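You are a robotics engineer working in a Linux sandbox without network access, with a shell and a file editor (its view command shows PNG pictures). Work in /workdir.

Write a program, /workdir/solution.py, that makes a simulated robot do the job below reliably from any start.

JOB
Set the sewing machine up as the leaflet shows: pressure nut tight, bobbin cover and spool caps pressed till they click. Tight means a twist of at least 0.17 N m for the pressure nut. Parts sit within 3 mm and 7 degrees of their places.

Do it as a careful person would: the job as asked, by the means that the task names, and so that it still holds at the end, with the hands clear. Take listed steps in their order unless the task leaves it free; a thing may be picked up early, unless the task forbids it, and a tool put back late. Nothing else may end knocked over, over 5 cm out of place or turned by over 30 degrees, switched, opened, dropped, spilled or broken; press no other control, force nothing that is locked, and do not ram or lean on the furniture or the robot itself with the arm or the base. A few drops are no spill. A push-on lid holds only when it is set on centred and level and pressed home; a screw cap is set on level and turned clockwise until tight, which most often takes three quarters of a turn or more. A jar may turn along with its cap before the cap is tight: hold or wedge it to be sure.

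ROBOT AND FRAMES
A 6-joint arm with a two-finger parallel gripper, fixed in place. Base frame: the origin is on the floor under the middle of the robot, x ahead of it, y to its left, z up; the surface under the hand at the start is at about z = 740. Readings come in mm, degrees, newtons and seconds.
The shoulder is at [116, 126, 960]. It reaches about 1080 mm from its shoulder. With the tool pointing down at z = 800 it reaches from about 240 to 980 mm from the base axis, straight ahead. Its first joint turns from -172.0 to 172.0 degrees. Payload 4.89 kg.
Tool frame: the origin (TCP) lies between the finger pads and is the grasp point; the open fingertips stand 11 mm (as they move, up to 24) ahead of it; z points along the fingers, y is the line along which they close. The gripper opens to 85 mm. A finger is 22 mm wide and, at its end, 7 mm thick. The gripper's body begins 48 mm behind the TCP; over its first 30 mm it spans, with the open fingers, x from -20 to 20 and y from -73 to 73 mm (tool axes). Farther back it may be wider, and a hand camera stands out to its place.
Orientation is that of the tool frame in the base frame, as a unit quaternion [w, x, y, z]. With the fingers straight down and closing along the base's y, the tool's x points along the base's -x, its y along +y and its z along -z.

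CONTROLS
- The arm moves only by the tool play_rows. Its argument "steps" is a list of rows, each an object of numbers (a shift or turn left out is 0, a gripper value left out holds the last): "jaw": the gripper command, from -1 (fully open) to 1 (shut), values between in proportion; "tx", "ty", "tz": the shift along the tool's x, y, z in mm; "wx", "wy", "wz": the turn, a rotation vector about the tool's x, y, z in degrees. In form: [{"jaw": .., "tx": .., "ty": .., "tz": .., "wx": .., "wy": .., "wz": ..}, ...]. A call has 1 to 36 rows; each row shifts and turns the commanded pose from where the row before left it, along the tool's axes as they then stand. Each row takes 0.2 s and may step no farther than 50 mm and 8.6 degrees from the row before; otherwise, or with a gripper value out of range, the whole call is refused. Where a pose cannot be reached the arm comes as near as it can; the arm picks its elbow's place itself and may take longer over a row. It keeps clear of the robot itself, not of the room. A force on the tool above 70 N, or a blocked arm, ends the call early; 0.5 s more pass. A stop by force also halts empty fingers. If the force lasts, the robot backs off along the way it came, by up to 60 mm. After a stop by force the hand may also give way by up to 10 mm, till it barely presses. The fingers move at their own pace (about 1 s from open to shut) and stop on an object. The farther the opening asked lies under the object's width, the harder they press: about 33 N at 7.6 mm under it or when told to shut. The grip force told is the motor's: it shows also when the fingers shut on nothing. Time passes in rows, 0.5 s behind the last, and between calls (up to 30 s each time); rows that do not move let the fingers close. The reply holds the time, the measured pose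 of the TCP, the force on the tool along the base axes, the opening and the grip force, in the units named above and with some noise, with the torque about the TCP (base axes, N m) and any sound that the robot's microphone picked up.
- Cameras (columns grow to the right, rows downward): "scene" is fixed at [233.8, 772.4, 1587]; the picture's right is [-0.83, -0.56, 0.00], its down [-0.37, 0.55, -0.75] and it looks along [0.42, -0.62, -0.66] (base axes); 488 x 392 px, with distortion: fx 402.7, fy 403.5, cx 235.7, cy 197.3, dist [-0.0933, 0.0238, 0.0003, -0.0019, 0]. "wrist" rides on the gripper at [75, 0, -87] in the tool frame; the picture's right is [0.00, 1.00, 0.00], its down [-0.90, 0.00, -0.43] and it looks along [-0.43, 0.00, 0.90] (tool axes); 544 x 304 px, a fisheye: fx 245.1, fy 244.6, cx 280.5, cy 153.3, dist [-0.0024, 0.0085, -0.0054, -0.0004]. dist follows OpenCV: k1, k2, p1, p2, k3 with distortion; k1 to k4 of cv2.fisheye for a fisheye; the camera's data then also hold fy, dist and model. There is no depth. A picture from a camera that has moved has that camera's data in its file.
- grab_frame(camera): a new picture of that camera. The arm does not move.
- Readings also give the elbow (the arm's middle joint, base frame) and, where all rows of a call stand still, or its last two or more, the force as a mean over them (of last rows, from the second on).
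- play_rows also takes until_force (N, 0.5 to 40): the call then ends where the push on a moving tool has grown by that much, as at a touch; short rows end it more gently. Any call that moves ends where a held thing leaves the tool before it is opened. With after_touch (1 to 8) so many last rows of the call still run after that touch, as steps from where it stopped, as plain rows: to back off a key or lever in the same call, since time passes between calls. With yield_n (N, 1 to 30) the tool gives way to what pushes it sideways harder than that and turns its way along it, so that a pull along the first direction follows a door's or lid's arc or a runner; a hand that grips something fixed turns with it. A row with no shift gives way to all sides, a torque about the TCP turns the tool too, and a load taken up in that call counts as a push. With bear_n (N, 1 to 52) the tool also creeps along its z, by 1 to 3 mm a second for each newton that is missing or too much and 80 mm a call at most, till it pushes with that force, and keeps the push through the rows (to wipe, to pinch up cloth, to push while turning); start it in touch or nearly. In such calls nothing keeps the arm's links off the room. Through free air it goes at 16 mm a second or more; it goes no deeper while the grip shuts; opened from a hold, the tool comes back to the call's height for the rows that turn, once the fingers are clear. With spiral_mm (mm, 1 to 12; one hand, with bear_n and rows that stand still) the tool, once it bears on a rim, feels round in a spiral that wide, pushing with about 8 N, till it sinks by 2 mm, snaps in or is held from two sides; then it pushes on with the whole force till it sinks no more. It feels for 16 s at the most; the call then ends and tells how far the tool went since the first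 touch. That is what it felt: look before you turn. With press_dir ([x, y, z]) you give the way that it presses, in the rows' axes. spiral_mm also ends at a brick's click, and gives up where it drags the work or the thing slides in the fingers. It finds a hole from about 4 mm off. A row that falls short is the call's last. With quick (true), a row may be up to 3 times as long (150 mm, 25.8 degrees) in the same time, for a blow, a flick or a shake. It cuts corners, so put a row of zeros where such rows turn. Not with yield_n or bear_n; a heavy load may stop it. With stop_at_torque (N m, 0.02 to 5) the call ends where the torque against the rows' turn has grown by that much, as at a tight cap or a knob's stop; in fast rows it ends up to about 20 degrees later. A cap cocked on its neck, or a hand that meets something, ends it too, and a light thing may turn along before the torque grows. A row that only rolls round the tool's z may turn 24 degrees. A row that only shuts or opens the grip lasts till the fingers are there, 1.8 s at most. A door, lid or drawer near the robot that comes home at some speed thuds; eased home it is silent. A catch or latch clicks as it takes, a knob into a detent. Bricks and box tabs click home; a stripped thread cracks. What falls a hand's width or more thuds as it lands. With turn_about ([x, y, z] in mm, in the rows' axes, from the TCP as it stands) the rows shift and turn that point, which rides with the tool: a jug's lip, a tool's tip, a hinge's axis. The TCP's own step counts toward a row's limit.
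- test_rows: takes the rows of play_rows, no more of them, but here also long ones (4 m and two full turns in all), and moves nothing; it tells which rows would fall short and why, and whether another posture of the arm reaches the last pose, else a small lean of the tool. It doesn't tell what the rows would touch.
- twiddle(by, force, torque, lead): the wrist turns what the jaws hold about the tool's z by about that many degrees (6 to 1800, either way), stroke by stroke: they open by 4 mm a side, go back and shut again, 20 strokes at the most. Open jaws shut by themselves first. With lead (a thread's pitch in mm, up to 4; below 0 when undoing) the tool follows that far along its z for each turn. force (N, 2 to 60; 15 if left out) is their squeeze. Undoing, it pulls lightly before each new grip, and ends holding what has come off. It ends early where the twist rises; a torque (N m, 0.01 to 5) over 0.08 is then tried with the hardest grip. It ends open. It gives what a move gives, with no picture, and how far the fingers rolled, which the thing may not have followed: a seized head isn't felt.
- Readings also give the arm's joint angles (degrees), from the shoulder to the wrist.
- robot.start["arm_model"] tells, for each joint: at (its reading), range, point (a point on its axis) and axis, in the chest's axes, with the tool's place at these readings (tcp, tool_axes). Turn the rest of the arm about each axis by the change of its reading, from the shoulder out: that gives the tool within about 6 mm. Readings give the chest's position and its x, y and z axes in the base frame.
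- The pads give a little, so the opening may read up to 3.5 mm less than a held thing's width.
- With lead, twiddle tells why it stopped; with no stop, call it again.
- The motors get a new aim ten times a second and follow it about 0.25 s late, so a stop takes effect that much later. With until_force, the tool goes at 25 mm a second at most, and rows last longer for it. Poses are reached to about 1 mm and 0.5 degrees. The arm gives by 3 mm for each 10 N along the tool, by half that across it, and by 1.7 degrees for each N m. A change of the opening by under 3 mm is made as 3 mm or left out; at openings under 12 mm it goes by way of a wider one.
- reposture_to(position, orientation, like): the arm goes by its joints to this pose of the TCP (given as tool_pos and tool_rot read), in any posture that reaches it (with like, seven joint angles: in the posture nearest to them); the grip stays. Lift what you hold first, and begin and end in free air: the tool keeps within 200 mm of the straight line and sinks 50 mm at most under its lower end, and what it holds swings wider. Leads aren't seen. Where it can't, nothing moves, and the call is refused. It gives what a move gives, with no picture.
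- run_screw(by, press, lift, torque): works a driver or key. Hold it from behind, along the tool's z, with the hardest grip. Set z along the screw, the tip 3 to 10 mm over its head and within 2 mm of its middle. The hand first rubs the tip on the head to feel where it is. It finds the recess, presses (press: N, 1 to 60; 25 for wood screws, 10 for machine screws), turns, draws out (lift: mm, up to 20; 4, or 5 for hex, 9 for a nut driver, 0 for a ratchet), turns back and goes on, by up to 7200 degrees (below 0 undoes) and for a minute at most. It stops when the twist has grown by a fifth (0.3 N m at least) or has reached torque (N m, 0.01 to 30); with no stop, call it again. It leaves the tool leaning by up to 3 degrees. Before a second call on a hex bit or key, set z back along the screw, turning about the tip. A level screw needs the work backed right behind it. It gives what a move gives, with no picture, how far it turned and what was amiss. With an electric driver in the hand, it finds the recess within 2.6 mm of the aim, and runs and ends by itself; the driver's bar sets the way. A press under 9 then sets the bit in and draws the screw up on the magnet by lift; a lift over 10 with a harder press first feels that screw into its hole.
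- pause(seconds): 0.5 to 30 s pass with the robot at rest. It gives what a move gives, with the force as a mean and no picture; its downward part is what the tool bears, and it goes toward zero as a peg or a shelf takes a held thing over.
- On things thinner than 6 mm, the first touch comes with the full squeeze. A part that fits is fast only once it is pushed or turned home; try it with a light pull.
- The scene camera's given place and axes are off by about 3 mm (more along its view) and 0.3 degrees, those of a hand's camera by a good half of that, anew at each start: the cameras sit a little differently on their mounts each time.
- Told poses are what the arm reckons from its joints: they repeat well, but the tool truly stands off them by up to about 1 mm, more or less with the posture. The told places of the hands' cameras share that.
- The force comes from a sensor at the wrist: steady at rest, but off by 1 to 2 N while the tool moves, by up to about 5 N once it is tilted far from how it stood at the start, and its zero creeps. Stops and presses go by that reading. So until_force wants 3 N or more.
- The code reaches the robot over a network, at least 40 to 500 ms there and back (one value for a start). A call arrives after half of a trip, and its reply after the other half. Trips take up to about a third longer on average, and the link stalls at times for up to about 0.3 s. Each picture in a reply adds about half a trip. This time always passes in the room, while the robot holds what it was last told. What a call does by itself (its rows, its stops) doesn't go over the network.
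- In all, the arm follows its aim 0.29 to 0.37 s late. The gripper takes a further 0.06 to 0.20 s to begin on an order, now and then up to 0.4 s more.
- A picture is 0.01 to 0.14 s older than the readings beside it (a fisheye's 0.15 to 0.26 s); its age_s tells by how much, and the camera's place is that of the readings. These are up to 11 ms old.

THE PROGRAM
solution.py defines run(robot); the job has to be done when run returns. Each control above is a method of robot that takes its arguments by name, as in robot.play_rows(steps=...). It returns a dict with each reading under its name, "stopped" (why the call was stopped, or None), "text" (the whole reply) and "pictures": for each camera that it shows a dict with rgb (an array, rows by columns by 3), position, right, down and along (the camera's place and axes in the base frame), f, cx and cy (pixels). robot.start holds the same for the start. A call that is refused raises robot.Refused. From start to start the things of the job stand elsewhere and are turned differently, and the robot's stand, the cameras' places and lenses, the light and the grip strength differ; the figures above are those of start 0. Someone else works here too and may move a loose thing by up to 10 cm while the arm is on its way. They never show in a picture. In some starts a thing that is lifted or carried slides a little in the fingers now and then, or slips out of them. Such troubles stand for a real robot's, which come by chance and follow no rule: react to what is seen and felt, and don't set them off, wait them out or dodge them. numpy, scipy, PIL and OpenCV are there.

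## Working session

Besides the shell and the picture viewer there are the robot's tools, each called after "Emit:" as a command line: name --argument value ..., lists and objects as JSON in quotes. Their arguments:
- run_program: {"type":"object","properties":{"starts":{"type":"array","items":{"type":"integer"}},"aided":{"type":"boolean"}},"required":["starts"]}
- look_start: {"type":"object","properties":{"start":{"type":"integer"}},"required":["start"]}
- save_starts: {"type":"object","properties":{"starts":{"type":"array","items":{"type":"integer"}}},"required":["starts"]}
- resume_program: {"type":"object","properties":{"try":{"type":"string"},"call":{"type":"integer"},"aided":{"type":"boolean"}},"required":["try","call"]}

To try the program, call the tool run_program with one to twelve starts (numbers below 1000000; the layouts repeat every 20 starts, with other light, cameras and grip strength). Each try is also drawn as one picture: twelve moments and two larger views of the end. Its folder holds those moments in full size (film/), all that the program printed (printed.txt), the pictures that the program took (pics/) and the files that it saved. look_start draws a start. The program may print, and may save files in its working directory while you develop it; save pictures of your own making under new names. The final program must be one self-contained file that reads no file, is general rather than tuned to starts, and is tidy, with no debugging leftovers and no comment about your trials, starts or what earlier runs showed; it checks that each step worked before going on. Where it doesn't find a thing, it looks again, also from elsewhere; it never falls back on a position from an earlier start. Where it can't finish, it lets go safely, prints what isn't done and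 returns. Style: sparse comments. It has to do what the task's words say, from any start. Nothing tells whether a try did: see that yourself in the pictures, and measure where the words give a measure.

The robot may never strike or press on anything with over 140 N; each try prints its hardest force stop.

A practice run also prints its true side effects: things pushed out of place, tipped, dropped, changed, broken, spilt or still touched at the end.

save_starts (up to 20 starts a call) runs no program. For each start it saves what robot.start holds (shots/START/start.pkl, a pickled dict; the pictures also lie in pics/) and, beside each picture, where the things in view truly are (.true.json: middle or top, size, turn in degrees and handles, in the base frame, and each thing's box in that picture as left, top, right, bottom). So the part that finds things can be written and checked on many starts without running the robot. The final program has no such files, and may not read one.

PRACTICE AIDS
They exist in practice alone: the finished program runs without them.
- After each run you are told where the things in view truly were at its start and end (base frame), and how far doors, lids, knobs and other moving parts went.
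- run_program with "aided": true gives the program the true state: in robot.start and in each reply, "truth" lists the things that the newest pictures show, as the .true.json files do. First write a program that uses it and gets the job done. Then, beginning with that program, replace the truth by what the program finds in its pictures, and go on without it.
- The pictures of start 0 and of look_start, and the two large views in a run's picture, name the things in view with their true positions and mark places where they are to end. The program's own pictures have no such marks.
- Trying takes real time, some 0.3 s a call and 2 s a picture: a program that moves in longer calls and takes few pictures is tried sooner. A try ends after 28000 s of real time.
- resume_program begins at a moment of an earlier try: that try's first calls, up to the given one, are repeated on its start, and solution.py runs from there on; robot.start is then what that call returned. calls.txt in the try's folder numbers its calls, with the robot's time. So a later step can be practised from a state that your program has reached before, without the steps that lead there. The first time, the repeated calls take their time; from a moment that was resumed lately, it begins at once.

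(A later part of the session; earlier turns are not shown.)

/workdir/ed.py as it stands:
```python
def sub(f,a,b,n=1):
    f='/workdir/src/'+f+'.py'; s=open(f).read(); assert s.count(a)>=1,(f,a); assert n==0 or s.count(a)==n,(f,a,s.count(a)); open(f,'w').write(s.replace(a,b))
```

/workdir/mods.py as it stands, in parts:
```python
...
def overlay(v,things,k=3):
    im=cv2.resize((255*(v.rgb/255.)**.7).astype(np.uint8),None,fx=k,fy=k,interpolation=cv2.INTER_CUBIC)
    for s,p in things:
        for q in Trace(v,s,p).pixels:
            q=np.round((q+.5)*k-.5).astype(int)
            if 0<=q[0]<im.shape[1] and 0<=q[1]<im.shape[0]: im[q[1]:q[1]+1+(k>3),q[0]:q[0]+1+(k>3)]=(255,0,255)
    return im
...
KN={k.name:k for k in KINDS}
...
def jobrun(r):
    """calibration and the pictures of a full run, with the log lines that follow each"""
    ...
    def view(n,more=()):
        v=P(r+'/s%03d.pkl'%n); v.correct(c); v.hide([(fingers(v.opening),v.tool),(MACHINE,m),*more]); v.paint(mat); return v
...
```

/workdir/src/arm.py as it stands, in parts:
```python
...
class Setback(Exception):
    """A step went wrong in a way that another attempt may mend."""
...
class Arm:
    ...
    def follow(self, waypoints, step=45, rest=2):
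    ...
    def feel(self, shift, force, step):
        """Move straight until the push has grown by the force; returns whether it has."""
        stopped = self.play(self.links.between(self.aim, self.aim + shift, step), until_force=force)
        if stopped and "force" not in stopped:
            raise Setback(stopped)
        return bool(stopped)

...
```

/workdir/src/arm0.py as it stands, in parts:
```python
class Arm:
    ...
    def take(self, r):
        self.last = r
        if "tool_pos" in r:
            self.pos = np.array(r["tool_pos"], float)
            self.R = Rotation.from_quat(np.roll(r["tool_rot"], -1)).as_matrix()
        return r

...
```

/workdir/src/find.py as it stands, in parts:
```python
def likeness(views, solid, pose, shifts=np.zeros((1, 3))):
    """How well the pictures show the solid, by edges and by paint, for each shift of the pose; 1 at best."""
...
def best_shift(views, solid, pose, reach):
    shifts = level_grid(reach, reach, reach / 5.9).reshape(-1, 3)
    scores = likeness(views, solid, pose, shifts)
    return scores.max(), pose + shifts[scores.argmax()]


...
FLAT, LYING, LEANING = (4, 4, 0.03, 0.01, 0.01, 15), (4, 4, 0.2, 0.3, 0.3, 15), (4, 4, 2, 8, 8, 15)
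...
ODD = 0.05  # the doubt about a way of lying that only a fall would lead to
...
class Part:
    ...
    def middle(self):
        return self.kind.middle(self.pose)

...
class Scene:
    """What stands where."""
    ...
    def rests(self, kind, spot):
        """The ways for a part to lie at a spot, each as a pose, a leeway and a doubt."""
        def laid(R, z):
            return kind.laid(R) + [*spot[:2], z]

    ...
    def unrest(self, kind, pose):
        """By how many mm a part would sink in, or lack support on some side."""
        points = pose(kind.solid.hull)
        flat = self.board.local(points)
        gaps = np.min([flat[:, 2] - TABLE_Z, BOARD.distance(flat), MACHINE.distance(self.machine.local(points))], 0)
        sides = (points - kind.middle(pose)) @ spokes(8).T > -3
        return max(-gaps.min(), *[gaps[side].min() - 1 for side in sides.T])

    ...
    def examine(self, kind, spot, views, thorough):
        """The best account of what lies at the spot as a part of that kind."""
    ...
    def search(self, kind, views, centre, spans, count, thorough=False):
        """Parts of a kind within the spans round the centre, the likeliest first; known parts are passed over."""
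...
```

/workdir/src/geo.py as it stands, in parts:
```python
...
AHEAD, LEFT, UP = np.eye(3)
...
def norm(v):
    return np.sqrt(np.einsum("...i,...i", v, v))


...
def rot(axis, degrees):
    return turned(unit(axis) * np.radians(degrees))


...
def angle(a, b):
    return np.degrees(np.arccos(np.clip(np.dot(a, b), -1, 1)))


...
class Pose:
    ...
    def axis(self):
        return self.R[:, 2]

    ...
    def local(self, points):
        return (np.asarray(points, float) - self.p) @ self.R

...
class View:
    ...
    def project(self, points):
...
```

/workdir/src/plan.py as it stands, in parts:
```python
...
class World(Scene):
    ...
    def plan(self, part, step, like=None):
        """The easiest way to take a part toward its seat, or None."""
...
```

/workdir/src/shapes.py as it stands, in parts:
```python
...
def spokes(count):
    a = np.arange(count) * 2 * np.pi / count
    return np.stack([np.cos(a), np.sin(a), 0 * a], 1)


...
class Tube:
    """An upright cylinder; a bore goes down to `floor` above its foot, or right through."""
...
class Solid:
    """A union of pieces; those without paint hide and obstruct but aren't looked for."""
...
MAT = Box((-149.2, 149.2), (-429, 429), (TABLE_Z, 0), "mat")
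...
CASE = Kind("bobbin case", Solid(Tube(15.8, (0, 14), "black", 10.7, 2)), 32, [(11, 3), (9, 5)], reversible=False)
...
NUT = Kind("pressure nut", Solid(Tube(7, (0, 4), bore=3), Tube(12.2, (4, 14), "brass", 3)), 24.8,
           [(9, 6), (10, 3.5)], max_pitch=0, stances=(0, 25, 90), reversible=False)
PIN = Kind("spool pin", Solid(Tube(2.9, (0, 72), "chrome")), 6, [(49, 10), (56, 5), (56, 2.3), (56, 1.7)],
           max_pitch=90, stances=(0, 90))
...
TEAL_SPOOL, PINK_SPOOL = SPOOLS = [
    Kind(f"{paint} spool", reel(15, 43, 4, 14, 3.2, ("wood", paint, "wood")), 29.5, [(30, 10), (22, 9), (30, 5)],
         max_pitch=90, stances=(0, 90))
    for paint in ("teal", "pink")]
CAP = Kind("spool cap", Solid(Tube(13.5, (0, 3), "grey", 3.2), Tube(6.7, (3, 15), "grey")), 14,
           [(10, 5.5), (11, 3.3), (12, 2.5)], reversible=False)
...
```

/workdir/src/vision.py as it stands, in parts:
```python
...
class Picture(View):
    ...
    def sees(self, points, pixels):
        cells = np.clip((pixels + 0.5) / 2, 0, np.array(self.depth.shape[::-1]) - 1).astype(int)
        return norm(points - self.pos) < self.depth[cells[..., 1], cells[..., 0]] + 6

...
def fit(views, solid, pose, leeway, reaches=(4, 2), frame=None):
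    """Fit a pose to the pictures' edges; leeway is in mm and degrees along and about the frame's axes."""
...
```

```bash
cd /workdir && cat t_inv.py mods.py t_lost.py ed.py lg.sh; cat sm.py; ls; ls runs | tail -12
```

```text
from mods import *
import re,mods,multiprocessing,os
def nums(s): return [float(x) for x in re.findall(r'-?\d+\.?\d*',s)]
rests=Scene.rests; K=KN[sys.argv[1]]
def go(r):
    b,m,L,view,_=jobrun(r); sc=Scene(b); sc.machine=m; out=[]; prev=None
    for n,ls in L.items():
        l=[l for l in ls[1:] if l.startswith('seen '+K.name)]
        if l and prev==n-1 and len(out)<6 and ('TRUE' not in l[0] or norm(np.array(nums(l[0])[5:8]))<15):
            vs=[view(n),view(n-1)]; p=np.array(nums(l[0])[:3]); o=[nums(l[0])[-1]]; ims=[]
            for s in 1,-1:
                Scene.rests=lambda self,k,sp:[(a,b_,c) for a,b_,c in rests(self,k,sp) if a.axis[2]*s>0.1]
                e=sc.examine(K,p,vs,True); o+=[round(e.score,2),round(angle(e.pose.axis,UP))]
            for v in vs:
                q=v.project(p); ims.append(cv2.resize(cv2.getRectSubPix((255*(v.rgb/255.)**.6).astype(np.uint8),(76,76),tuple(map(float,q))),None,fx=2.4,fy=2.4,interpolation=cv2.INTER_CUBIC))
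            out.append((o+[int(r[5:8]),int(r.split('start')[1]),n],np.vstack(ims)))
        if l: prev=n
    return out
with multiprocessing.Pool(2) as pool: O=sum(pool.map(go,[r for r in sorted(glob.glob('runs/0[12]*')) if os.path.exists(r+'/cal.pkl') and int(r[5:8])>=13]),[])
U=sorted([o for o in O if o[0][0]<60],key=lambda o:o[0][1]-o[0][3])[:6]; I=[o for o in O if o[0][0]>120]
print(len(O)); print(np.array([o[0] for o in U+I]))
cv2.imwrite('v/%s.png'%ab(K.name),np.hstack([o[1] for o in (U[:4]+I[:4]+U*3)[:8]])[...,::-1])
from dev import *
def LOG(*a): a[0] in ("reply","leaflet","call") or print(*[np.round(x,2) if isinstance(x,(float,np.ndarray)) else x for x in a],end=' ')
for m in ('geo','shapes','vision','find','arm','plan'):
    exec(compile(open(f'/workdir/src/{m}.py').read(),m+'.py','exec'))
def P(f):
    v0=lp(f); v=Picture(v0.pic); v.r=v0.r; v.tool=v.told@MOUNT.inverse; v.opening=min(round(v0.r['grip_width']),85); return v
def true_board(r):
    for f in sorted(glob.glob(r+'/s[0-9]*.pkl')):
        for t in pickle.load(open(f,'rb'))[0]['truth'] or []:
            if t['name']=='sewing machine board': return Pose([*t['centre'][:2],750],rot(UP,t['yaw']+90))
def yaw(p): return np.degrees(np.arctan2(p.R[1,0],p.R[0,0]))
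def vec(p): return np.r_[p.p,Rotation.from_matrix(p.R).as_rotvec(degrees=True)]
def overlay(v,things,k=3):
    im=cv2.resize((255*(v.rgb/255.)**.7).astype(np.uint8),None,fx=k,fy=k,interpolation=cv2.INTER_CUBIC)
    for s,p in things:
        for q in Trace(v,s,p).pixels:
            q=np.round((q+.5)*k-.5).astype(int)
            if 0<=q[0]<im.shape[1] and 0<=q[1]<im.shape[0]: im[q[1]:q[1]+1+(k>3),q[0]:q[0]+1+(k>3)]=(255,0,255)
    return im
def dims(solid,obs,minn=60):
    """per-edge shifts that the pictures ask for"""
    G={}
    for v,p in obs:
        t=Trace(v,solid,p)
        if not len(t.points): continue
        o,w=t.steps(3); g,tr=matches(o,w,np.zeros(len(o)),1.3)
        q=p.local(t.points); tg=t.tangents@p.R; pl=t.pull@p.R
        for k,pc in enumerate(solid.painted):
            on=np.flatnonzero(abs(pc.distance(q))<1e-4 if isinstance(pc,Box) else pc.distance(q)<1e-4)
            for i in on:
                if isinstance(pc,Box):
                    a=[j for j in range(3) if abs(tg[i,j])<1e-6]
                    if len(a)<2: continue
                    key=(k,*[f"{'xyz'[j]}={q[i,j]+1e-6:.1f}" for j in a]); J=pl[i,a]
                else:
                    d=(q[i]-pc.at)*[1,1,0]; side=abs(tg[i,2])>.5
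                    key=(k,f"r={norm(d)+1e-6:.1f}",'side' if side else f"z={q[i,2]+1e-6:.1f}"); J=[pl[i]@unit(d),pl[i,2],pl[i,0],pl[i,1]]
                G.setdefault(key,[]).append([*J,g[i],tr[i]])
    for key in sorted(G):
        A=np.array(G[key]); J,g,w=A[:,:-2],A[:,-2],A[:,-1]
        if len(A)<minn: continue
        x=np.linalg.solve(J.T*w@J+3*np.eye(J.shape[1]),J.T*w@g)
        print('  ',*key,len(A),x,'trust %.2f rms %.2f'%(w.mean(),np.sqrt(w@(g-J@x)**2/w.sum())))
def calibrated(r,ns):
    c,b,m=[Pose(*x) for x in pickle.load(open('/workdir/cal.pkl','rb'))[r]]
    vs=[P(r+'/s%03d.pkl'%n) for n in ns]
    for v in vs: v.correct(c); v.hide([(fingers(v.opening),v.tool),(MACHINE,m)])
    return vs,b,m
KN={k.name:k for k in KINDS}
def true_pose(t,B):
    k=KN[t['name']]; c=np.array(t['centre']); q=B.local(c)
    out=B.R@(np.array([np.sign(q[0]),0,0]) if abs(q[0])-150>abs(q[1])-430 else np.array([0,np.sign(q[1]),0]))
    R=rot(np.cross(UP,out),t['tilt'])@rot(UP,t['yaw'])
    return Pose(c-R[:,2]*k.height/2,R)
def closeups(r):
    L=partlist(r); G={}
    for n,nm,p in L: G.setdefault((nm,tuple(p)),[]).append(n)
    for (nm,p),ns in G.items():
        vs,b,m=calibrated(r,ns)
        ts=[[t for t in v.r['truth'] if t['name']==nm and norm(np.array(t['centre'])-p)<3] for v in vs]
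        if all(ts): yield KN[nm],ts[0][0],vs,b,m,ns
def scene_of(r):
    vs,b,m=calibrated(r,range(1,12)); sc=Scene(b); sc.machine=m; sc.mat=mat_colour(vs,b)
    for v in vs: v.paint(sc.mat)
    return sc,vs
def ab(n): return ''.join(w[:2] for w in n.split())
def jobrun(r):
    """calibration and the pictures of a full run, with the log lines that follow each"""
    (c,b,m),mat,start=(lambda x:([Pose(*p) for p in x[0]],x[1],x[2]))(pickle.load(open(r+'/cal.pkl','rb')))
    L={};n=0;step=None
    for l in open(r+'/log.txt'):
        if l.startswith('   pic'): n=int(l.split()[1]); L[n]=[step]
        elif l.startswith('  > STEP'): step=l[9:].strip()
        elif l.startswith('  >') and n: L[n].append(l[4:].strip())
    def view(n,more=()):
        v=P(r+'/s%03d.pkl'%n); v.correct(c); v.hide([(fingers(v.opening),v.tool),(MACHINE,m),*more]); v.paint(mat); return v
    return b,m,L,view,start
from mods import *
import mods
mods.LOG=lambda *a:None
def lost(prefix):
  for r in sorted(glob.glob('runs/%s*'%prefix)):
    b,m,L,view,start=jobrun(r); inj=None
    for n,ls in L.items():
        for l in ls[1:]:
            if l.startswith('INJECTED') or 'left the tool' in l: inj=(n,l[8:] if l[0]=='I' else 'real')
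            if l.startswith('GAVEUP'):
                name=ls[0]; seen={}
                for k in range(inj[0]+1,n+1):
                    for t in pickle.load(open(r+'/s%03d.pkl'%k,'rb'))[0]['truth'] or []:
                        if t['name']==name: seen.setdefault((*(b.local(t['centre'])/3).round()*3,t['tilt']//3*3),[t]).append(k)
                yield r,b,m,L,view,start,name,inj,n,seen
if __name__=='__main__':
  for r,b,m,L,view,start,name,inj,n,seen in lost(sys.argv[1]):
    print(r[-2:],name,'from',inj[1],'pics',inj[0]+1,n,[(b.local(v[0]['centre']).round().astype(int).tolist(),v[0]['tilt'],len(v)-1,v[1]) for v in seen.values()][:5])
def sub(f,a,b,n=1):
    f='/workdir/src/'+f+'.py'; s=open(f).read(); assert s.count(a)>=1,(f,a); assert n==0 or s.count(a)==n,(f,a,s.count(a)); open(f,'w').write(s.replace(a,b))
#!/bin/bash
# lg.sh RUN FROM TO : log lines between two calls
awk -v a=$2 -v b=$3 '/^   \.[0-9]+ /{c=substr($1,2)+0} c>=a&&c<=b' /workdir/runs/$1/log.txt | sed -E 's/ +/ /g; s/ cpu [0-9]+//' | cut -c1-${4:-150}
import sys,re,glob
def ab(n): return ''.join(w[:2] for w in n.split())
def nums(s): return [float(x) for x in re.findall(r'-?\d+\.?\d*',s)]
verbose='-v' in sys.argv
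for r in sorted(sum((glob.glob(f'/workdir/runs/{a}*') for a in sys.argv[1:] if a!='-v'),[])):
    print('==',r.split('/')[-1]); out=[];odd=False;pics=0
    def flush():
        if out and (odd or verbose): print(' '.join(out))
    try: lines=open(r+'/log.txt').read().splitlines()
    except OSError: continue
    call=0
    for l in lines:
        t=l.strip()
        m=re.match(r'\.(\d+) ',t)
        if m: call=m[1]
        if t.startswith('> STEP'): flush(); out=[f'[{call}]',ab(t[7:])]; odd=False
        elif not out: continue
        elif t.startswith('> seen'):
            sc=nums(t.split('score')[1])[0]; tl=nums(t.split('tilt')[1])[0]; out.append('s%.2f'%sc+('/%.0f°'%tl if tl>2 else ''))
        elif t.startswith('> held 0'):
            out.append('h%.2f'%nums(t.split('score')[1])[0]+(str(nums(t.split('TRUE off')[1])).replace(' ','') if 'TRUE' in t and verbose else ''))
            h0=nums(t.split('score')[1])[0]
        elif t.startswith('> held x'): n=nums(t.split('score')[1]); out.append('x%+.1f%s'%(n[1],'*'*(n[0]>h0)))
        elif t.startswith('> held z'):
            n=nums(t.split('score')[1]); out.append('z%+.1f%s%s'%(n[3],'*(%.2f)'%n[0]*(n[0]>h0),' TILT(%.2f)'%n[4]*(n[4]>max(n[0],h0)))); odd|=max(n[0],n[4])>h0
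        elif t.startswith('> machine') and verbose: n=nums(t); out.append('m(%.1f,%.1f)'%(n[0],n[1]))
        elif t.startswith('> seated'): n=nums(t.split('score')[1]); out.append('in%.2f/%+.1f'%(n[0],n[1]))
        elif t.startswith('> plan'):
            if 'False' in t: out.append('STAGE')
        elif re.match(r'> (lowered|pressed)',t): out.append(t[2:5]+t.split()[2])
        elif t.startswith('> machine'): pass
        elif t.startswith('>'): out.append(f'<{call}:'+re.sub(' +',' ',t[2:])[:70]+'>'); odd=True
        elif t.startswith('.'):
            if 'touch' in t.split('{')[0]: out.append('T')
            elif 'stopped' in t or 'twist' in t: out.append('{'+t.split('{')[0].split(']')[-1].split(None,3)[3][-45:].strip().replace('the twist at the wrist rose to the torque asked for'[-44:],'tight')+'}')
            if '{' in t:
                e=t[t.index('{'):].replace("'",''); e=e.replace('{heard: snap}','SNAP'); e=re.sub(r'\{fingers rolled: (\d+)\.0, strokes: \d+\}',r'r\1',e); out.append(e); odd|='{' in e
    flush(); print('  ',[l.strip() for l in lines if 'pic ' in l][-1])
D0.npy
bak
build.sh
cal.pkl
cal.py
colours.pkl
dev.py
ed.py
fake.py
lay.py
layouts.txt
lg.sh
mast.pkl
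meas.py
mods.py
parts.pkl
pics
runs
shots
sm.py
solution.py
src
start0
t.py
t_69.py
t_c.py
t_close.py
t_cv.py
t_cv2.py
t_end.py
t_f.py
t_h.py
t_inv.py
t_l.py
t_lf.py
t_lost.py
t_lp.py
t_m.py
t_odd.py
t_odd2.py
t_p2.py
t_pin.py
t_plan.py
t_pv.py
t_r.py
t_race.py
t_s.py
t_spr.py
t_stock.py
t_w.py
tidy1.py
v
019_start77
019_start78
019_start79
019_start80
020_start81
020_start82
020_start83
020_start84
020_start85
020_start86
020_start87
020_start88
```

```bash
cd /workdir && export OMP_NUM_THREADS=1 OPENBLAS_NUM_THREADS=1 && python3 - <<'E'
from ed import sub
sub('job','''                if scores.max() > 0.7 * step.kind.convincing and rises[scores.argmax()] <= 2.5:
                    break
        return rises[scores.argmax()] if views and scores.max() > 0.5 * step.kind.convincing else None''','''                if scores.max() > 0.9 * step.kind.convincing and rises[scores.argmax()] <= 2.5:
                    break
        return rises[scores.argmax()] if views and scores.max() > 0.75 * step.kind.convincing else None''')
sub('job','return abs(proud) < 0.7','return -2.5 < proud < 1')
sub('shapes','Tube(7, (0, 4), bore=3)','Tube(7, (0, 4), "brass", 3)')
E
time python3 t_inv.py "pressure nut"; python3 t_inv.py "bobbin case"
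```

```text
84
[[  0.     0.3    0.     0.2  180.    16.    58.    90.  ]
 [  0.     0.72   0.     0.53 180.    20.    87.    56.  ]
 [  0.     0.78   0.     0.58 180.    16.    58.    91.  ]
 [  0.85   0.82   0.     0.61 180.    18.    61.    34.  ]
 [  0.77   0.72   0.     0.51 180.    19.    80.    34.  ]
 [  0.     0.83   0.     0.61 180.    14.    49.    35.  ]
 [154.     0.62  25.     0.41 180.    20.    84.    59.  ]
 [154.     0.69  24.     0.48 180.    20.    84.    60.  ]
 [180.     0.75   0.     0.66 180.    20.    84.    63.  ]]
79
[[  0.     0.52   0.     0.53 180.    14.    43.    16.  ]
 [  0.     0.82   0.     0.79 180.    16.    59.    17.  ]
 [  0.     0.81   0.     0.78 180.    16.    56.    14.  ]
 [  0.     0.83   0.     0.79 180.    14.    43.    17.  ]
 [  0.     0.83   0.     0.79 180.    15.    43.    18.  ]
 [  0.     0.82   0.     0.78 180.    15.    53.    14.  ]]
real	0m16.049s
user	0m29.306s
sys	0m0.503s
```

```bash
cd /workdir && ls v | head -30; python3 - <<'E'
import cv2,numpy as np
a=cv2.imread('v/prnu.png'); b=cv2.imread('v/boca.png'); cv2.imwrite('v/a.png',np.vstack([a,b]))
E
```

```text
a.png
b.png
boca.png
m0.png
m1.png
prnu.png
```

View /workdir/v/a.png

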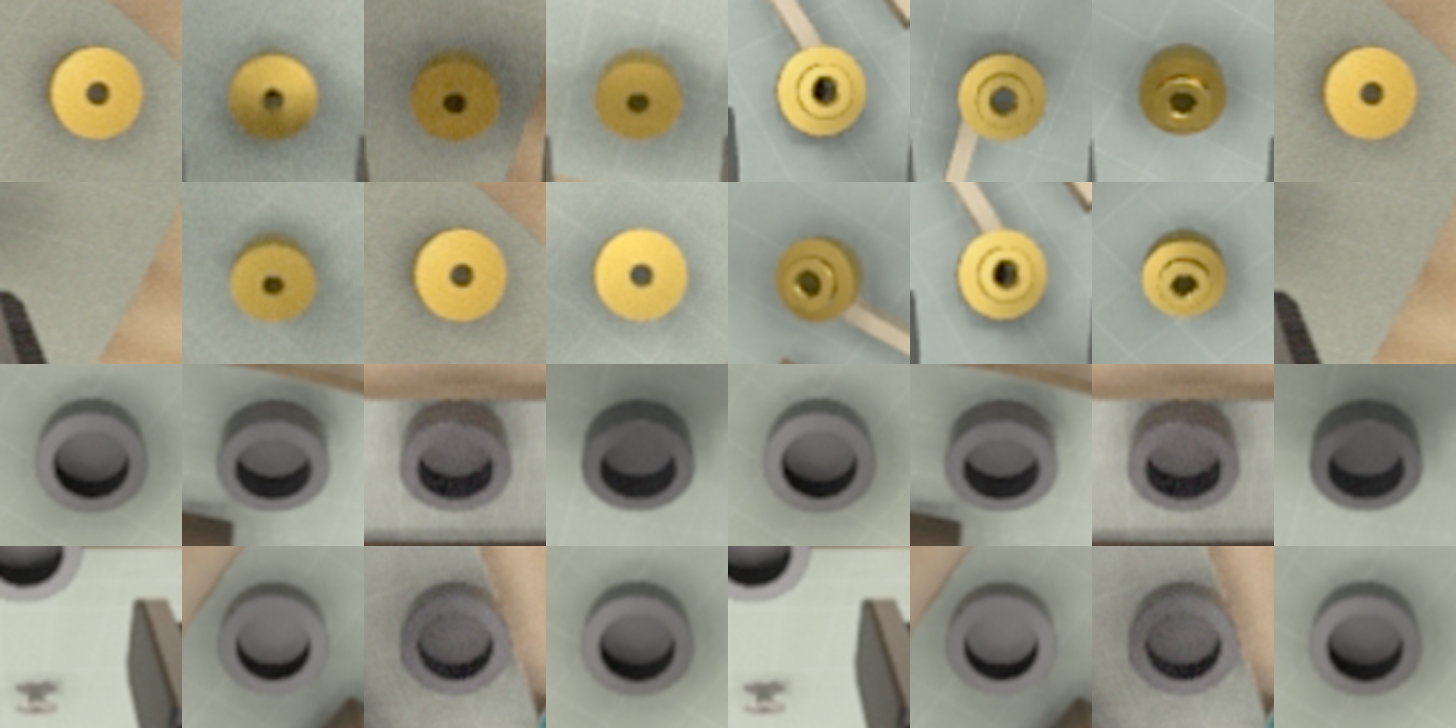

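```bash
cd /workdir && export OMP_NUM_THREADS=1 OPENBLAS_NUM_THREADS=1 && python3 - <<'E'
from ed import sub
sub('find','''            ways += [(laid(rot(LEFT, 180), z), FLAT, ODD) for z in floors]''','''            ways += [(laid(rot(LEFT, 180), z), FLAT, UPTURNED[kind]) for z in floors]''')
sub('find','''ODD = 0.05  # the doubt about a way of lying that only a fall would lead to
''','''ODD = 0.05  # the doubt about a way of lying that only a fall would lead to
UPTURNED = {CASE: 0.12, NUT: -0.06, CAP: ODD}  # the plainer face of a part matches its other face too
''')
E
cat > t_q.py <<'E'
from mods import *
import mods
mods.LOG=lambda *a:None
ims=[]
for r,name,n0,n1 in (('020_start84','empty bobbin',94,115),('020_start86','empty bobbin',173,195),('020_start85','teal spool',93,115),('020_start85','pink spool',93,135)):
    r='runs/'+r; b,m,L,view,_=jobrun(r); sc=Scene(b); sc.machine=m; K=KN[name]; out=[]
    for n in range(n0,n1):
        if n not in L or L[n][0]!=name: continue
        v=view(n)
        for t in v.r['truth'] or []:
            if t['name']==name and t['tilt']>30 and v.sees(np.array(t['centre']),v.project(t['centre'])): out.append((norm(v.pos-t['centre']),n,v,t))
    for d,n,v,t in sorted(out,key=first)[:3]:
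        p=np.array(t['centre']); e=sc.examine(K,p,[v],True)
        f=sc.search(K,[v],p,(190,190),8,True)
        print(r[-2:],name,n,round(d),b.local(p).round(),t['tilt'],'exam %.2f tilt %.0f off %.0f'%(e.score,angle(e.pose.axis,UP),norm(e.middle-p)),[(round(x.score,2),round(norm(x.middle-p))) for x in f[:3]])
        im=overlay(v,[(K.solid,e.pose)],4); q=(v.project(p)+.5)*4
        ims.append(cv2.getRectSubPix(im,(300,300),tuple(map(float,q))))
while len(ims)%3: ims.append(ims[0]*0)
cv2.imwrite('v/a.png',np.vstack([np.hstack(ims[i:i+3]) for i in range(0,len(ims),3)])[...,::-1])
E
python3 t_q.py
```

```text
84 empty bobbin 94 172 [ 49. 295.  10.] 90 exam 0.04 tilt 0 off 7 [(np.float64(0.33), 221), (np.float64(0.25), 154), (np.float64(0.18), 166)]
84 empty bobbin 96 201 [ 49. 295.  10.] 90 exam 0.17 tilt 90 off 1 [(np.float64(0.49), 205), (np.float64(0.48), 160), (np.float64(0.48), 178)]
84 empty bobbin 95 230 [ 49. 295.  10.] 90 exam 0.16 tilt 90 off 1 [(np.float64(0.5), 158), (np.float64(0.49), 179), (np.float64(0.31), 177)]
86 empty bobbin 176 247 [-170.  271.    1.] 90 exam 0.16 tilt 0 off 8 [(np.float64(0.23), 91), (np.float64(0.2), 81), (np.float64(0.16), 8)]
86 empty bobbin 178 247 [-170.  271.    1.] 90 exam 0.22 tilt 90 off 1 [(np.float64(0.22), 1), (np.float64(0.2), 92), (np.float64(0.19), 151)]
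86 empty bobbin 174 297 [-170.  271.    1.] 90 exam 0.14 tilt 90 off 5 [(np.float64(0.15), 5), (np.float64(0.13), 154), (np.float64(0.13), 206)]
85 teal spool 107 206 [166.  41.  11.] 73 exam 0.52 tilt 90 off 9 [(np.float64(0.3), 8)]
85 teal spool 97 231 [166.  41.  11.] 73 exam 0.34 tilt 90 off 7 [(np.float64(0.35), 7)]
85 teal spool 109 278 [166.  41.  11.] 73 exam 0.35 tilt 90 off 7 [(np.float64(0.35), 7)]
85 pink spool 120 124 [  41. -461.    6.] 90 exam 0.57 tilt 90 off 2 [(np.float64(0.57), 2), (np.float64(0.0), 60)]
85 pink spool 123 126 [  33. -459.    6.] 90 exam 0.66 tilt 90 off 3 [(np.float64(0.66), 3), (np.float64(0.18), 172), (np.float64(0.1), 169)]
85 pink spool 124 127 [  8. -66. 328.] 179 exam -1.00 tilt 0 off 22 []
```

View /workdir/v/a.png

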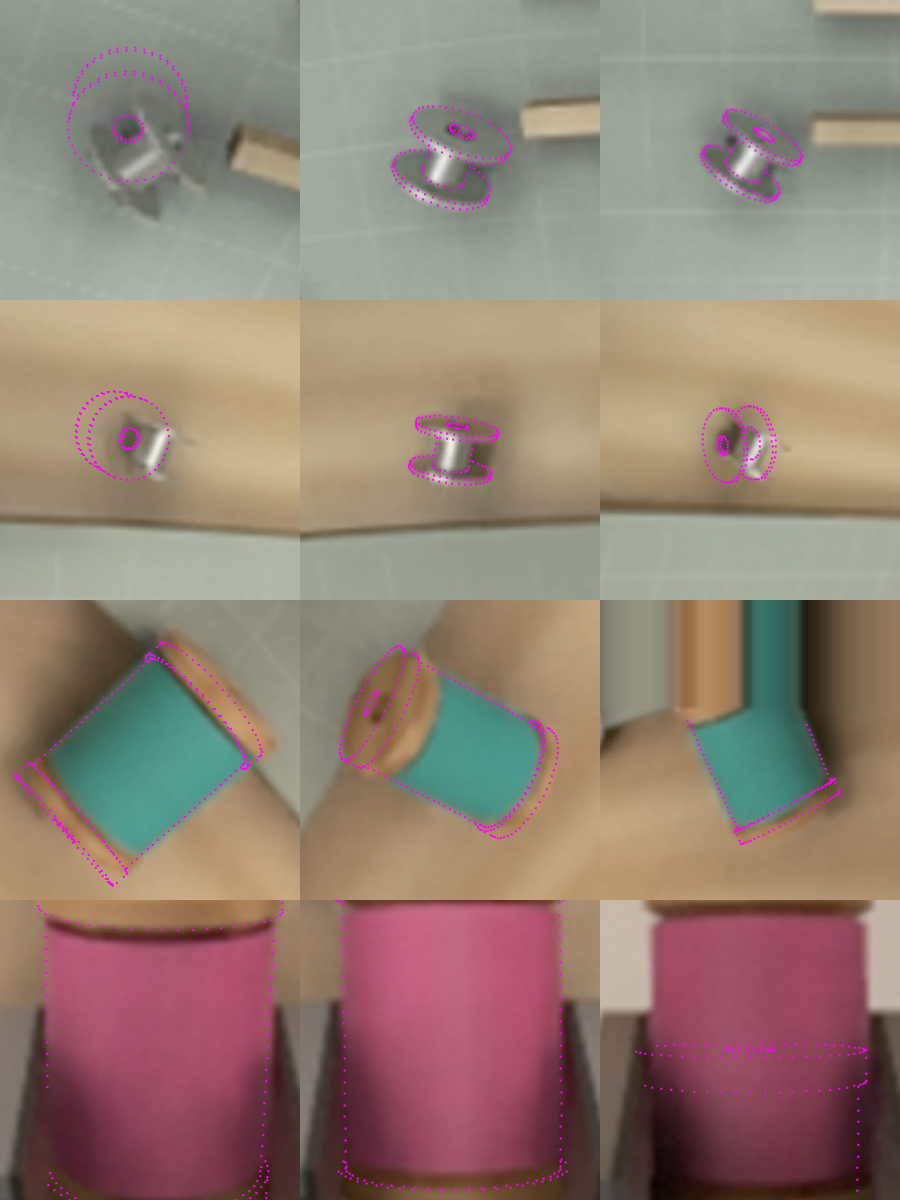

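```bash
cd /workdir && diff -r bak/src_020 src; grep -n "spool pin" runs/020_start82/log.txt | grep -n "tilt 90" | head -12; python3 sm.py 020_start82 | grep -i "sppi" | cut -c1-900
```

```text
diff -r bak/src_020/find.py src/find.py
96a97
> UPTURNED = {CASE: 0.12, NUT: -0.06, CAP: ODD}  # the plainer face of a part matches its other face too
168c169
<             ways += [(laid(rot(LEFT, 180), z), FLAT, ODD) for z in floors]
---
>             ways += [(laid(rot(LEFT, 180), z), FLAT, UPTURNED[kind]) for z in floors]
diff -r bak/src_020/job.py src/job.py
359c359
<                 if scores.max() > 0.7 * step.kind.convincing and rises[scores.argmax()] <= 2.5:
---
>                 if scores.max() > 0.9 * step.kind.convincing and rises[scores.argmax()] <= 2.5:
361c361
<         return rises[scores.argmax()] if views and scores.max() > 0.5 * step.kind.convincing else None
---
>         return rises[scores.argmax()] if views and scores.max() > 0.75 * step.kind.convincing else None
420c420
<             return abs(proud) < 0.7
---
>             return -2.5 < proud < 1
diff -r bak/src_020/shapes.py src/shapes.py
264c264
< NUT = Kind("pressure nut", Solid(Tube(7, (0, 4), bore=3), Tube(12.2, (4, 14), "brass", 3)), 24.8,
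---
> NUT = Kind("pressure nut", Solid(Tube(7, (0, 4), "brass", 3), Tube(12.2, (4, 14), "brass", 3)), 24.8,
8:438:  > seen spool pin [ 764.  -234.6  753.2] tilt 90.0 score 0.41 TRUE off [ 9.  -0.4 -0.2] tilt 90
9:441:  > seen spool pin [ 771.7 -236.   755.3] tilt 91.7 score 0.58 TRUE off [ 1.3  1.  -2.3] tilt 90
10:444:  > seen spool pin [ 772.9 -236.   753.1] tilt 90.1 score 0.61 TRUE off [ 0.1  1.  -0.1] tilt 90
11:447:  > seen spool pin [ 772.7 -236.   753.2] tilt 90.1 score 0.60 TRUE off [ 0.3  1.  -0.2] tilt 90
12:459:  > seen spool pin [ 771.9 -243.   753.2] tilt 90.0 score 0.57 TRUE off [ 0.1  1.  -0.2] tilt 90
13:462:  > seen spool pin [ 771.5 -243.3  754.1] tilt 91.1 score 0.62 TRUE off [ 0.5  1.3 -1.1] tilt 90
14:474:  > seen spool pin [ 771.7 -244.2  753.2] tilt 90.0 score 0.61 TRUE off [ 0.3  0.2 -0.2] tilt 90
15:477:  > seen spool pin [ 771.8 -244.3  753.2] tilt 90.1 score 0.62 TRUE off [ 0.2  0.3 -0.2] tilt 90
[347] sppi s0.60 s0.51 {heard: thud} <361:INJECTED [ 40. -385. 300.]> <361:SETBACK injected drop> <365:not there -1> s0.51/76° s0.52/76° STAGE T s0.41/90° s0.58/92° s0.61/90° s0.60/90° <394:SETBACK it isn't in the fingers as it should be> s0.57/90° s0.62/91° <407:SETBACK it isn't in the fingers as it should be> s0.61/90° s0.62/90° h0.00 z+0.2 low200.72 T pre-0.8
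```

```bash
cd /workdir && ./lg.sh 020_start82 386 426 170
```

```text
 .387 t799 [737.3, -231.7, 818.0] F [0.4, -2.2, -0.4] w 19.5 0.0 
 pic 91
 > seen spool pin [ 772.9 -236. 753.1] tilt 90.1 score 0.61 TRUE off [ 0.1 1. -0.1] tilt 90
 .390 t803 [754.2, -233.7, 817.9] F [0.2, -0.5, -0.3] w 19.5 0.2 
 pic 92
 > seen spool pin [ 772.7 -236. 753.2] tilt 90.1 score 0.60 TRUE off [ 0.3 1. -0.2] tilt 90
 > plan [-56. 0. 22.75 0. 90. 0. ] 20 True 0.14
 .392 t806 [754.1, -233.6, 818.0] F [-0.5, -1.0, -0.4] w 19.5 0.0 
 .393 t810 [754.0, -234.1, 776.9] F [-0.3, -1.0, -0.1] w 19.5 0.1 
 .394 t812 [754.2, -233.9, 779.8] F [0.1, -0.7, 4.3] w 0.0 19.0 
 > SETBACK it isn't in the fingers as it should be
 .395 t813 [754.1, -233.8, 779.8] F [-0.4, -0.7, 4.4] w 0.0 19.2 
 .396 t815 [754.1, -233.9, 780.3] F [-0.6, -1.4, -0.1] w 10.9 0.0 
 .397 t817 [753.4, -233.7, 806.7] F [-0.2, -1.0, -0.8] w 10.9 0.0 
 .398 t818 [754.2, -234.3, 809.9] F [-0.4, -1.5, -0.4] w 10.9 0.1 
 .400 t823 [773.3, -235.6, 849.1] F [-0.3, -0.2, -1.0] w 84.8 0.0 
 pic 93
 > seen spool pin [ 771.9 -243. 753.2] tilt 90.0 score 0.57 TRUE off [ 0.1 1. -0.2] tilt 90
 .403 t828 [752.2, -240.3, 817.8] F [-0.3, -1.1, 0.1] w 20.0 0.1 
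 pic 94
 > seen spool pin [ 771.5 -243.3 754.1] tilt 91.1 score 0.62 TRUE off [ 0.5 1.3 -1.1] tilt 90
 > plan [-56. 0. 22.15 0. 90. 0. ] 20 True 1.12
 .405 t832 [752.9, -241.4, 818.5] F [-0.2, -0.7, -0.2] w 20.0 0.1 
 .406 t835 [752.0, -241.3, 777.0] F [-0.2, -0.8, -0.6] w 20.0 0.0 
 .407 t837 [752.3, -241.7, 780.1] F [-0.9, 0.6, 6.2] w 0.0 18.8 
 > SETBACK it isn't in the fingers as it should be
 .408 t838 [752.4, -241.7, 780.0] F [-1.0, 0.7, 5.9] w 0.0 19.3 
 .409 t840 [752.4, -241.8, 780.3] F [-0.1, -0.3, -1.0] w 10.9 0.1 
 .410 t842 [753.2, -241.5, 806.9] F [-0.6, -0.5, -0.5] w 10.9 0.1 
 .411 t843 [753.5, -241.9, 810.1] F [-0.2, -0.8, -0.8] w 10.9 0.0 
 .413 t847 [771.4, -243.7, 850.0] F [-0.2, -0.7, -1.1] w 85.3 0.1 
 pic 95
 > seen spool pin [ 771.7 -244.2 753.2] tilt 90.0 score 0.61 TRUE off [ 0.3 0.2 -0.2] tilt 90
 .416 t852 [752.5, -242.1, 818.1] F [-0.3, -0.8, 0.0] w 20.3 0.0 
 pic 96
 > seen spool pin [ 771.8 -244.3 753.2] tilt 90.1 score 0.62 TRUE off [ 0.2 0.3 -0.2] tilt 90
 > plan [-56. 0. 22.75 0. 90. 0. ] 20 True 0.06
 .418 t856 [752.5, -242.2, 818.2] F [-0.2, -0.6, -0.2] w 20.3 0.0 
 .419 t859 [752.3, -241.7, 775.3] F [-0.3, -0.5, 0.1] w 20.3 0.1 
 .420 t861 [752.3, -241.7, 775.5] F [-0.3, -0.7, 0.5] w 5.7 27.2 
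 pic 97
 .422 t864 [752.1, -241.4, 800.9] F [0.3, -1.3, -0.8] w 5.7 27.8 
 .424 t872 [701.7, 83.6, 1059.4] F [-0.1, -1.3, 1.1] w 5.7 28.0 
 .425 t873 [701.7, 83.6, 1059.4] F [-0.2, -1.2, 1.3] w 5.7 27.2 
 pic 98
 > held 0 spool pin [ 690.3 102.7 1038.9] tilt 0.2 score 0.00 TRUE off [0.9 0.2 0.1] tilt 0
 > held z spool pin [ 690.4 102.7 1039.1] tilt 0.2 score -0.08 [-0. 0.17 0.2 ] -0.06 TRUE off [ 0.9 0.2 -0.1] tilt 0
 > machine [0. 0.] [0. 0. 0.]
```

```bash
cd /workdir && python3 sm.py 019_start76 | grep -i "spfe" | cut -c1-700; grep -n -B9 "SETBACK it isn" runs/019_start76/log.txt | sed -E 's/ +/ /g' | cut -c1-160
```

```text
[272] spfe s1.04 s1.02 {opped in row 8: the held thing left the tool} {heard: thud} <285:SETBACK stopped in row 8: the held thing left the tool; the commanded > s0.71 s0.78/23° s0.75/21° STAGE <299:SETBACK it isn't in the fingers as it should be> s1.05 s1.03 h0.75 z-0.3 low224.1 in0.84/+1.5
[324] spfe s0.72 s0.80/22° s0.78/22° STAGE T s0.87 s0.86 {opped in row 8: the held thing left the tool} {heard: thud} <357:SETBACK stopped in row 8: the held thing left the tool; the commanded > s0.88 s0.87 h0.75 z-0.4 low224.56 in0.85/-1.0
347- pic 61 cpu 66
348- > seen spool felt [ 272.7 -554.3 756.8] tilt 23.0 score 0.78
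349- .295 t842 [249.5, -561.9, 815.8] F [1.4, -1.8, -0.8] w 42.4 0.1 
350- pic 62 cpu 74
351- > seen spool felt [ 273.4 -554. 755.4] tilt 21.3 score 0.75
352- > plan [ 0. 0. 24.47 0. 180. 0. ] 42 False 21.33
353- .297 t850 [250.9, -558.9, 816.1] F [0.9, -1.6, -0.7] w 42.4 0.1 
354- .298 t853 [265.4, -555.8, 777.2] F [1.0, -1.2, 0.1] w 42.4 0.0 
355- .299 t855 [265.1, -555.8, 777.7] F [0.7, -1.4, 1.1] w 22.4 0.3 
356: > SETBACK it isn't in the fingers as it should be
```

```bash
cd /workdir && export OMP_NUM_THREADS=1 OPENBLAS_NUM_THREADS=1 && python3 - <<'E'
from ed import sub
sub('job','''        if arm.feel(plan.take.p - arm.aim.p, 6, 3.5):
            if norm(arm.pose.p - plan.take.p) > 4:
                self.world.failed.append(plan.take)
                raise Setback("the fingers met something on the way")
            arm.follow([plan.take + 0.7 * UP], rest=0)
''','''        take = plan.take
        if kind is PIN and abs(part.pose.axis[2]) < 0.1:
            take += -1.3 * UP  # right down to the surface, or the fingers ride over it
        if arm.feel(take.p - arm.aim.p, 6, 3.5):
            if norm(arm.pose.p - take.p) > 4:
                self.world.failed.append(take)
                raise Setback("the fingers met something on the way")
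            arm.follow([take + 0.7 * UP], rest=0)
''')
sub('find','''        if kind is PIN:
            ways += [(laid(rot(side, 77), floors[0]), LEANING, ODD) for side in spokes(36)]
''','''        sides = spokes(36 if kind is PIN else 16)
        if kind is PIN or kind in SPOOLS:
            ways += [(laid(rot(side, 77), floors[0]), LEANING, ODD) for side in sides]
''')
sub('find','''            sides = spokes(36 if kind is PIN else 16)
            tilt, leeway''','''            tilt, leeway''')
E
diff -r bak/src_020 src | grep -c '^[<>]'; python3 t_q.py | grep spool; cat t_stock.py; cat t_cv2.py | head -40
```

```text
28
85 teal spool 107 206 [166.  41.  11.] 73 exam 0.52 tilt 90 off 9 [(np.float64(0.41), 4)]
85 teal spool 97 231 [166.  41.  11.] 73 exam 0.40 tilt 69 off 8 [(np.float64(0.4), 8)]
85 teal spool 109 278 [166.  41.  11.] 73 exam 0.44 tilt 70 off 3 [(np.float64(0.44), 3)]
85 pink spool 120 124 [  41. -461.    6.] 90 exam 0.57 tilt 90 off 2 [(np.float64(0.57), 2), (np.float64(0.0), 60)]
85 pink spool 123 126 [  33. -459.    6.] 90 exam 0.66 tilt 90 off 3 [(np.float64(0.66), 3), (np.float64(0.18), 172), (np.float64(0.1), 169)]
85 pink spool 124 127 [  8. -66. 328.] 179 exam -1.00 tilt 0 off 22 []
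from mods import *
import time,multiprocessing,io,contextlib
def go(r):
  f=io.StringIO()
  with contextlib.redirect_stdout(f):
    sc,vs=scene_of(r); t0=time.time(); print(r[-2:],end=' ')
    sc.find_leaflet(vs[:3])
    T={(t['name'],*np.round(np.array(t['centre'])/4)):t for v in vs for t in v.r['truth']}.values()
    sc.take_stock([s.kind for s in STEPS],vs)
    print('%.0fs'%(time.time()-t0)); 
    for t in sorted((t for t in T if t['name'] in KN),key=lambda t:KINDS.index(KN[t['name']])):
        ps=[p for p in sc.parts if p.kind.name==t['name'] and norm(p.middle-t['centre'])<10]
        if not ps: print('MISS',ab(t['name']),[(ab(p.kind.name),round(p.score,2)) for p in sc.rivals if norm(p.middle-t['centre'])<15],end=' '); continue
        p=ps[0]; e=norm(p.middle-t['centre']); a=angle(p.pose.axis,UP)-t['tilt']
        riv=max([q.score for q in sc.rivals if q.kind is not p.kind and q.overlaps(p)]+[0])
        print(ab(t['name'])+'%.0f'%(100*p.score)+('/%.0f'%(100*riv) if riv>.3 else '')+('(!e%.1f a%.0f t%d)'%(e,a,t['tilt']) if e>2.5 or abs(a)>5 else ''),end=' ')
    fp=[p for p in sc.rivals if all(norm(p.middle-t['centre'])>25 for t in T if t['name'] in KN)]
    if fp: p=max(fp,key=by_score); print('FP',ab(p.kind.name),round(p.score,2),sc.board.local(p.middle).round())
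  return f.getvalue()
with multiprocessing.Pool(2) as pool:
    for s in pool.imap(go,[r for r in RUNS if len(sys.argv)<2 or r[-2:] in sys.argv]): print(s.strip().replace('np.float64',''))
from mods import *
import re,mods,multiprocessing
def nums(s): return [float(x) for x in re.findall(r'-?\d+\.?\d*',s)]
rests=Scene.rests
def go(r):
    b,m,L,view,_=jobrun(r); sc=Scene(b); sc.machine=m; out=[]; prev=None
    for n,ls in L.items():
        l=[l for l in ls[1:] if l.startswith('seen bobbin cover') and 'TRUE' in l]
        if l and prev==n-1 and len(out)<6 and norm(np.array(nums(l[0])[5:8]))<15:
            vs=[view(n),view(n-1)]; p=np.array(nums(l[0])[:3]); o=[nums(l[0])[-1]]
            for use in vs,vs[1:]:
              for s in 1,-1:
                Scene.rests=lambda self,k,sp:[(a,b_,0 if s<0 else c) for a,b_,c in rests(self,k,sp) if a.axis[2]*s>0]
                e=sc.examine(COVER,p,use,True); o.append(round(e.score,2))
                if s<0 and use is vs: t=round(angle(e.pose.axis,UP))
            out.append(o+[t,int(r[5:8]),int(r[-2:]),n])
        if l: prev=n
    return out
with multiprocessing.Pool(2) as pool: A=np.array(sum(pool.map(go,sorted(glob.glob('runs/01[3-6]*'))),[]))
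U=A[A[:,0]<90]; print(U[np.argsort(U[:,1]-U[:,2])[:8]]); print(U[np.argsort(U[:,3]-U[:,4])[:8]]); print(A[A[:,0]>90])
```

```bash
cd /workdir && export OMP_NUM_THREADS=1 OPENBLAS_NUM_THREADS=1 && cat > t_q2.py <<'E'
from mods import *
import mods
mods.LOG=lambda *a:None
r='runs/020_start85'; b,m,L,view,_=jobrun(r); sc=Scene(b); sc.machine=m; K=TEAL_SPOOL
vs=[view(n) for n in (107,97,109)]
p=np.array([t for t in vs[0].r['truth'] if t['name']==K.name][0]['centre'])
ims=[]
for use in vs[:1],vs[1:2],vs:
    tried=[(*best_shift(use,K.solid,pose,8+K.height/4),lw,d) for pose,lw,d in sc.rests(K,p) if lw is LEANING]
    for s,pose,lw,d in sorted(tried,key=first)[-2:]:
        q=fit(use,K.solid,pose,lw,(5,3,2),Pose(K.middle(pose)))
        print(len(use),round(s,2),'->',likeness(use,K.solid,q).round(2),round(angle(q.axis,UP)),(K.middle(q)-p).round(1),'unrest',round(sc.unrest(K,q),1))
for v in vs:
    im=overlay(v,[(K.solid,q),(Solid(MAT),b)],4); ims.append(cv2.getRectSubPix(im,(400,400),tuple(map(float,(v.project(p)+.5)*4))))
cv2.imwrite('v/a.png',np.hstack(ims)[...,::-1])
E
python3 t_q2.py
```

```text
1 0.38 -> [0.41] 76 [ 6.  -4.8 -1.9] unrest 3.9
1 0.56 -> [0.55] 77 [ 1.1  2.9 -3. ] unrest 2.5
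1 0.37 -> [0.38] 77 [ 5.1 -2.9 -2.8] unrest 3.1
1 0.53 -> [0.7] 69 [ 1.3 -0.8 -8.3] unrest 8.5
3 0.35 -> [0.35] 77 [ 1.9 -0.5 -4.8] unrest 2.9
3 0.55 -> [0.55] 68 [-0.6  2.5 -0.8] unrest 1.3
```

```bash
cd /workdir && export OMP_NUM_THREADS=1 OPENBLAS_NUM_THREADS=1 && python3 - <<'E'
from ed import sub
sub('find','''        sides = spokes(36 if kind is PIN else 16)
        if kind is PIN or kind in SPOOLS:
            ways += [(laid(rot(side, 77), floors[0]), LEANING, ODD) for side in sides]
''','''        if kind is PIN or kind in SPOOLS and abs(beyond) < 30:
            ways += [(laid(rot(side, 77 if kind is PIN else 72), floors[0]), LEANING, ODD) for side in spokes(36)]
''')
sub('find','''            tilt, leeway = (119''','''            sides = spokes(36 if kind is PIN else 16)
            tilt, leeway = (119''')
E
python3 t_q2.py; python3 t_q.py | grep teal; python3 t_stock.py | cut -c1-260
```

```text
1 0.55 -> [0.56] 77 [ 1.   2.8 -2.7] unrest 2.1
1 0.58 -> [0.55] 77 [ 1.   2.7 -2.6] unrest 2.1
1 0.5 -> [0.7] 69 [ 1.1 -0.4 -7.4] unrest 7.7
1 0.59 -> [0.69] 69 [ 1.1 -0.4 -7.3] unrest 7.6
3 0.52 -> [0.57] 66 [-0.7  2.2 -1.2] unrest 2.2
3 0.58 -> [0.55] 68 [-0.6  2.5 -0.8] unrest 1.2
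85 teal spool 107 206 [166.  41.  11.] 73 exam 0.52 tilt 90 off 9 [(np.float64(0.46), 4)]
85 teal spool 97 231 [166.  41.  11.] 73 exam 0.40 tilt 69 off 7 [(np.float64(0.4), 8)]
85 teal spool 109 278 [166.  41.  11.] 73 exam 0.49 tilt 69 off 3 [(np.float64(0.48), 3)]
22 6s
boca61 fubo69/54(!e1.1 a6 t0) boco72 prsp35 prnu72 embo72/59 sppi57 sppi32 spfe99 spfe97 tesp58 pisp68 spca77 spca81 FP boco 0.32 [221. 269.  -3.]
25 6s
boca72 fubo65/49 boco76 prsp30 prnu75 embo71/60 sppi60 sppi47 spfe99 spfe95 tesp59 pisp64 spca80 spca75 FP spca 0.25 [  8. 138.  46.]
26 6s
boca73 fubo58 boco74 prsp41 prnu76 embo47/31 sppi61 sppi47 spfe100 spfe96 tesp60 pisp65 spca71 spca76/31 FP spca 0.27 [ 4. 74. 46.]
23 6s
boca59(!e1.7 a10 t30) fubo56/35 boco76 prsp39 prnu73 embo68/55 sppi38 sppi46 spfe97 spfe94 tesp52 pisp61 spca78 spca72 FP spca 0.2 [  6. 138.  46.]
27 6s
boca73 fubo60/45 boco78 prsp36 prnu80 embo66/54 sppi72 sppi49 spfe101 spfe98 tesp63 pisp71 spca72 spca70 FP boco 0.31 [202. 112.  -3.]
28 6s
boca74 fubo58/42 boco76 prsp27(!e2.7 a0 t0) prnu84 embo68/51 sppi58 sppi43 spfe99 spfe96 tesp57 pisp67 spca78 spca73 FP boco 0.28 [226. 361.  -4.]
29 5s
boca74 fubo62/45 boco72 prsp39 prnu82 embo72/60 sppi55 sppi56 spfe101 spfe97 tesp63 pisp68 spca74/31 spca81 FP boco 0.32 [215.  92.  -4.]
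32 6s
boca79 fubo59/36 boco80 prsp37 prnu83 embo74/58 sppi62 sppi41 spfe100 spfe97 tesp65 pisp61 spca51 spca69 FP prsp 0.32 [178. 479.  -0.]
33 6s
boca74 fubo73/64(!e1.0 a10 t0) boco75 prsp19 prnu81 embo78/68 sppi59 sppi38 spfe101 spfe99 tesp54(!e3.0 a0 t90) pisp73 spca76 spca82/30 FP boco 0.38 [188. 133.  -4.]
34 5s
boca74 fubo67/53 boco79 prsp41 prnu77 embo68/56 sppi57 sppi40 spfe101 spfe98 tesp63 pisp63 spca80 spca75 FP prsp 0.32 [180. 417.  -0.]
35 6s
boca80 fubo66/49 boco82 prsp41 prnu75 embo74/66 sppi48 sppi45 spfe102 spfe99 tesp59 pisp70 spca58 spca78 FP boco 0.32 [227. 203.  -4.]
36 6s
boca74 fubo36(!e3.4 a-10 t45) boco65 prsp41 prnu73 embo64/49 sppi50 sppi47 spfe97 spfe94 tesp57 pisp64 spca77 spca70 FP spca 0.27 [ 7. 75. 46.]
37 5s
boca69 fubo62/53 boco76 prsp37 prnu70 embo71/57 sppi56 sppi47 spfe100 spfe97 tesp60 pisp66 spca78 spca82 FP boco 0.3 [211. 209.  -3.]
38 6s
boca66(!e0.6 a7 t40) fubo61/37 boco73 prsp39 prnu77 embo70/60 sppi61 sppi45 spfe100 spfe97 tesp60 pisp63 spca65 spca71 FP spca 0.26 [ 1. 71. 46.]
40 5s
boca71 fubo65/50 boco74 prsp34 prnu60 embo64/58 sppi65 sppi47 spfe99 spfe96 tesp46 pisp67 spca70 spca71 FP spca 0.32 [200. 460.  -3.]
```

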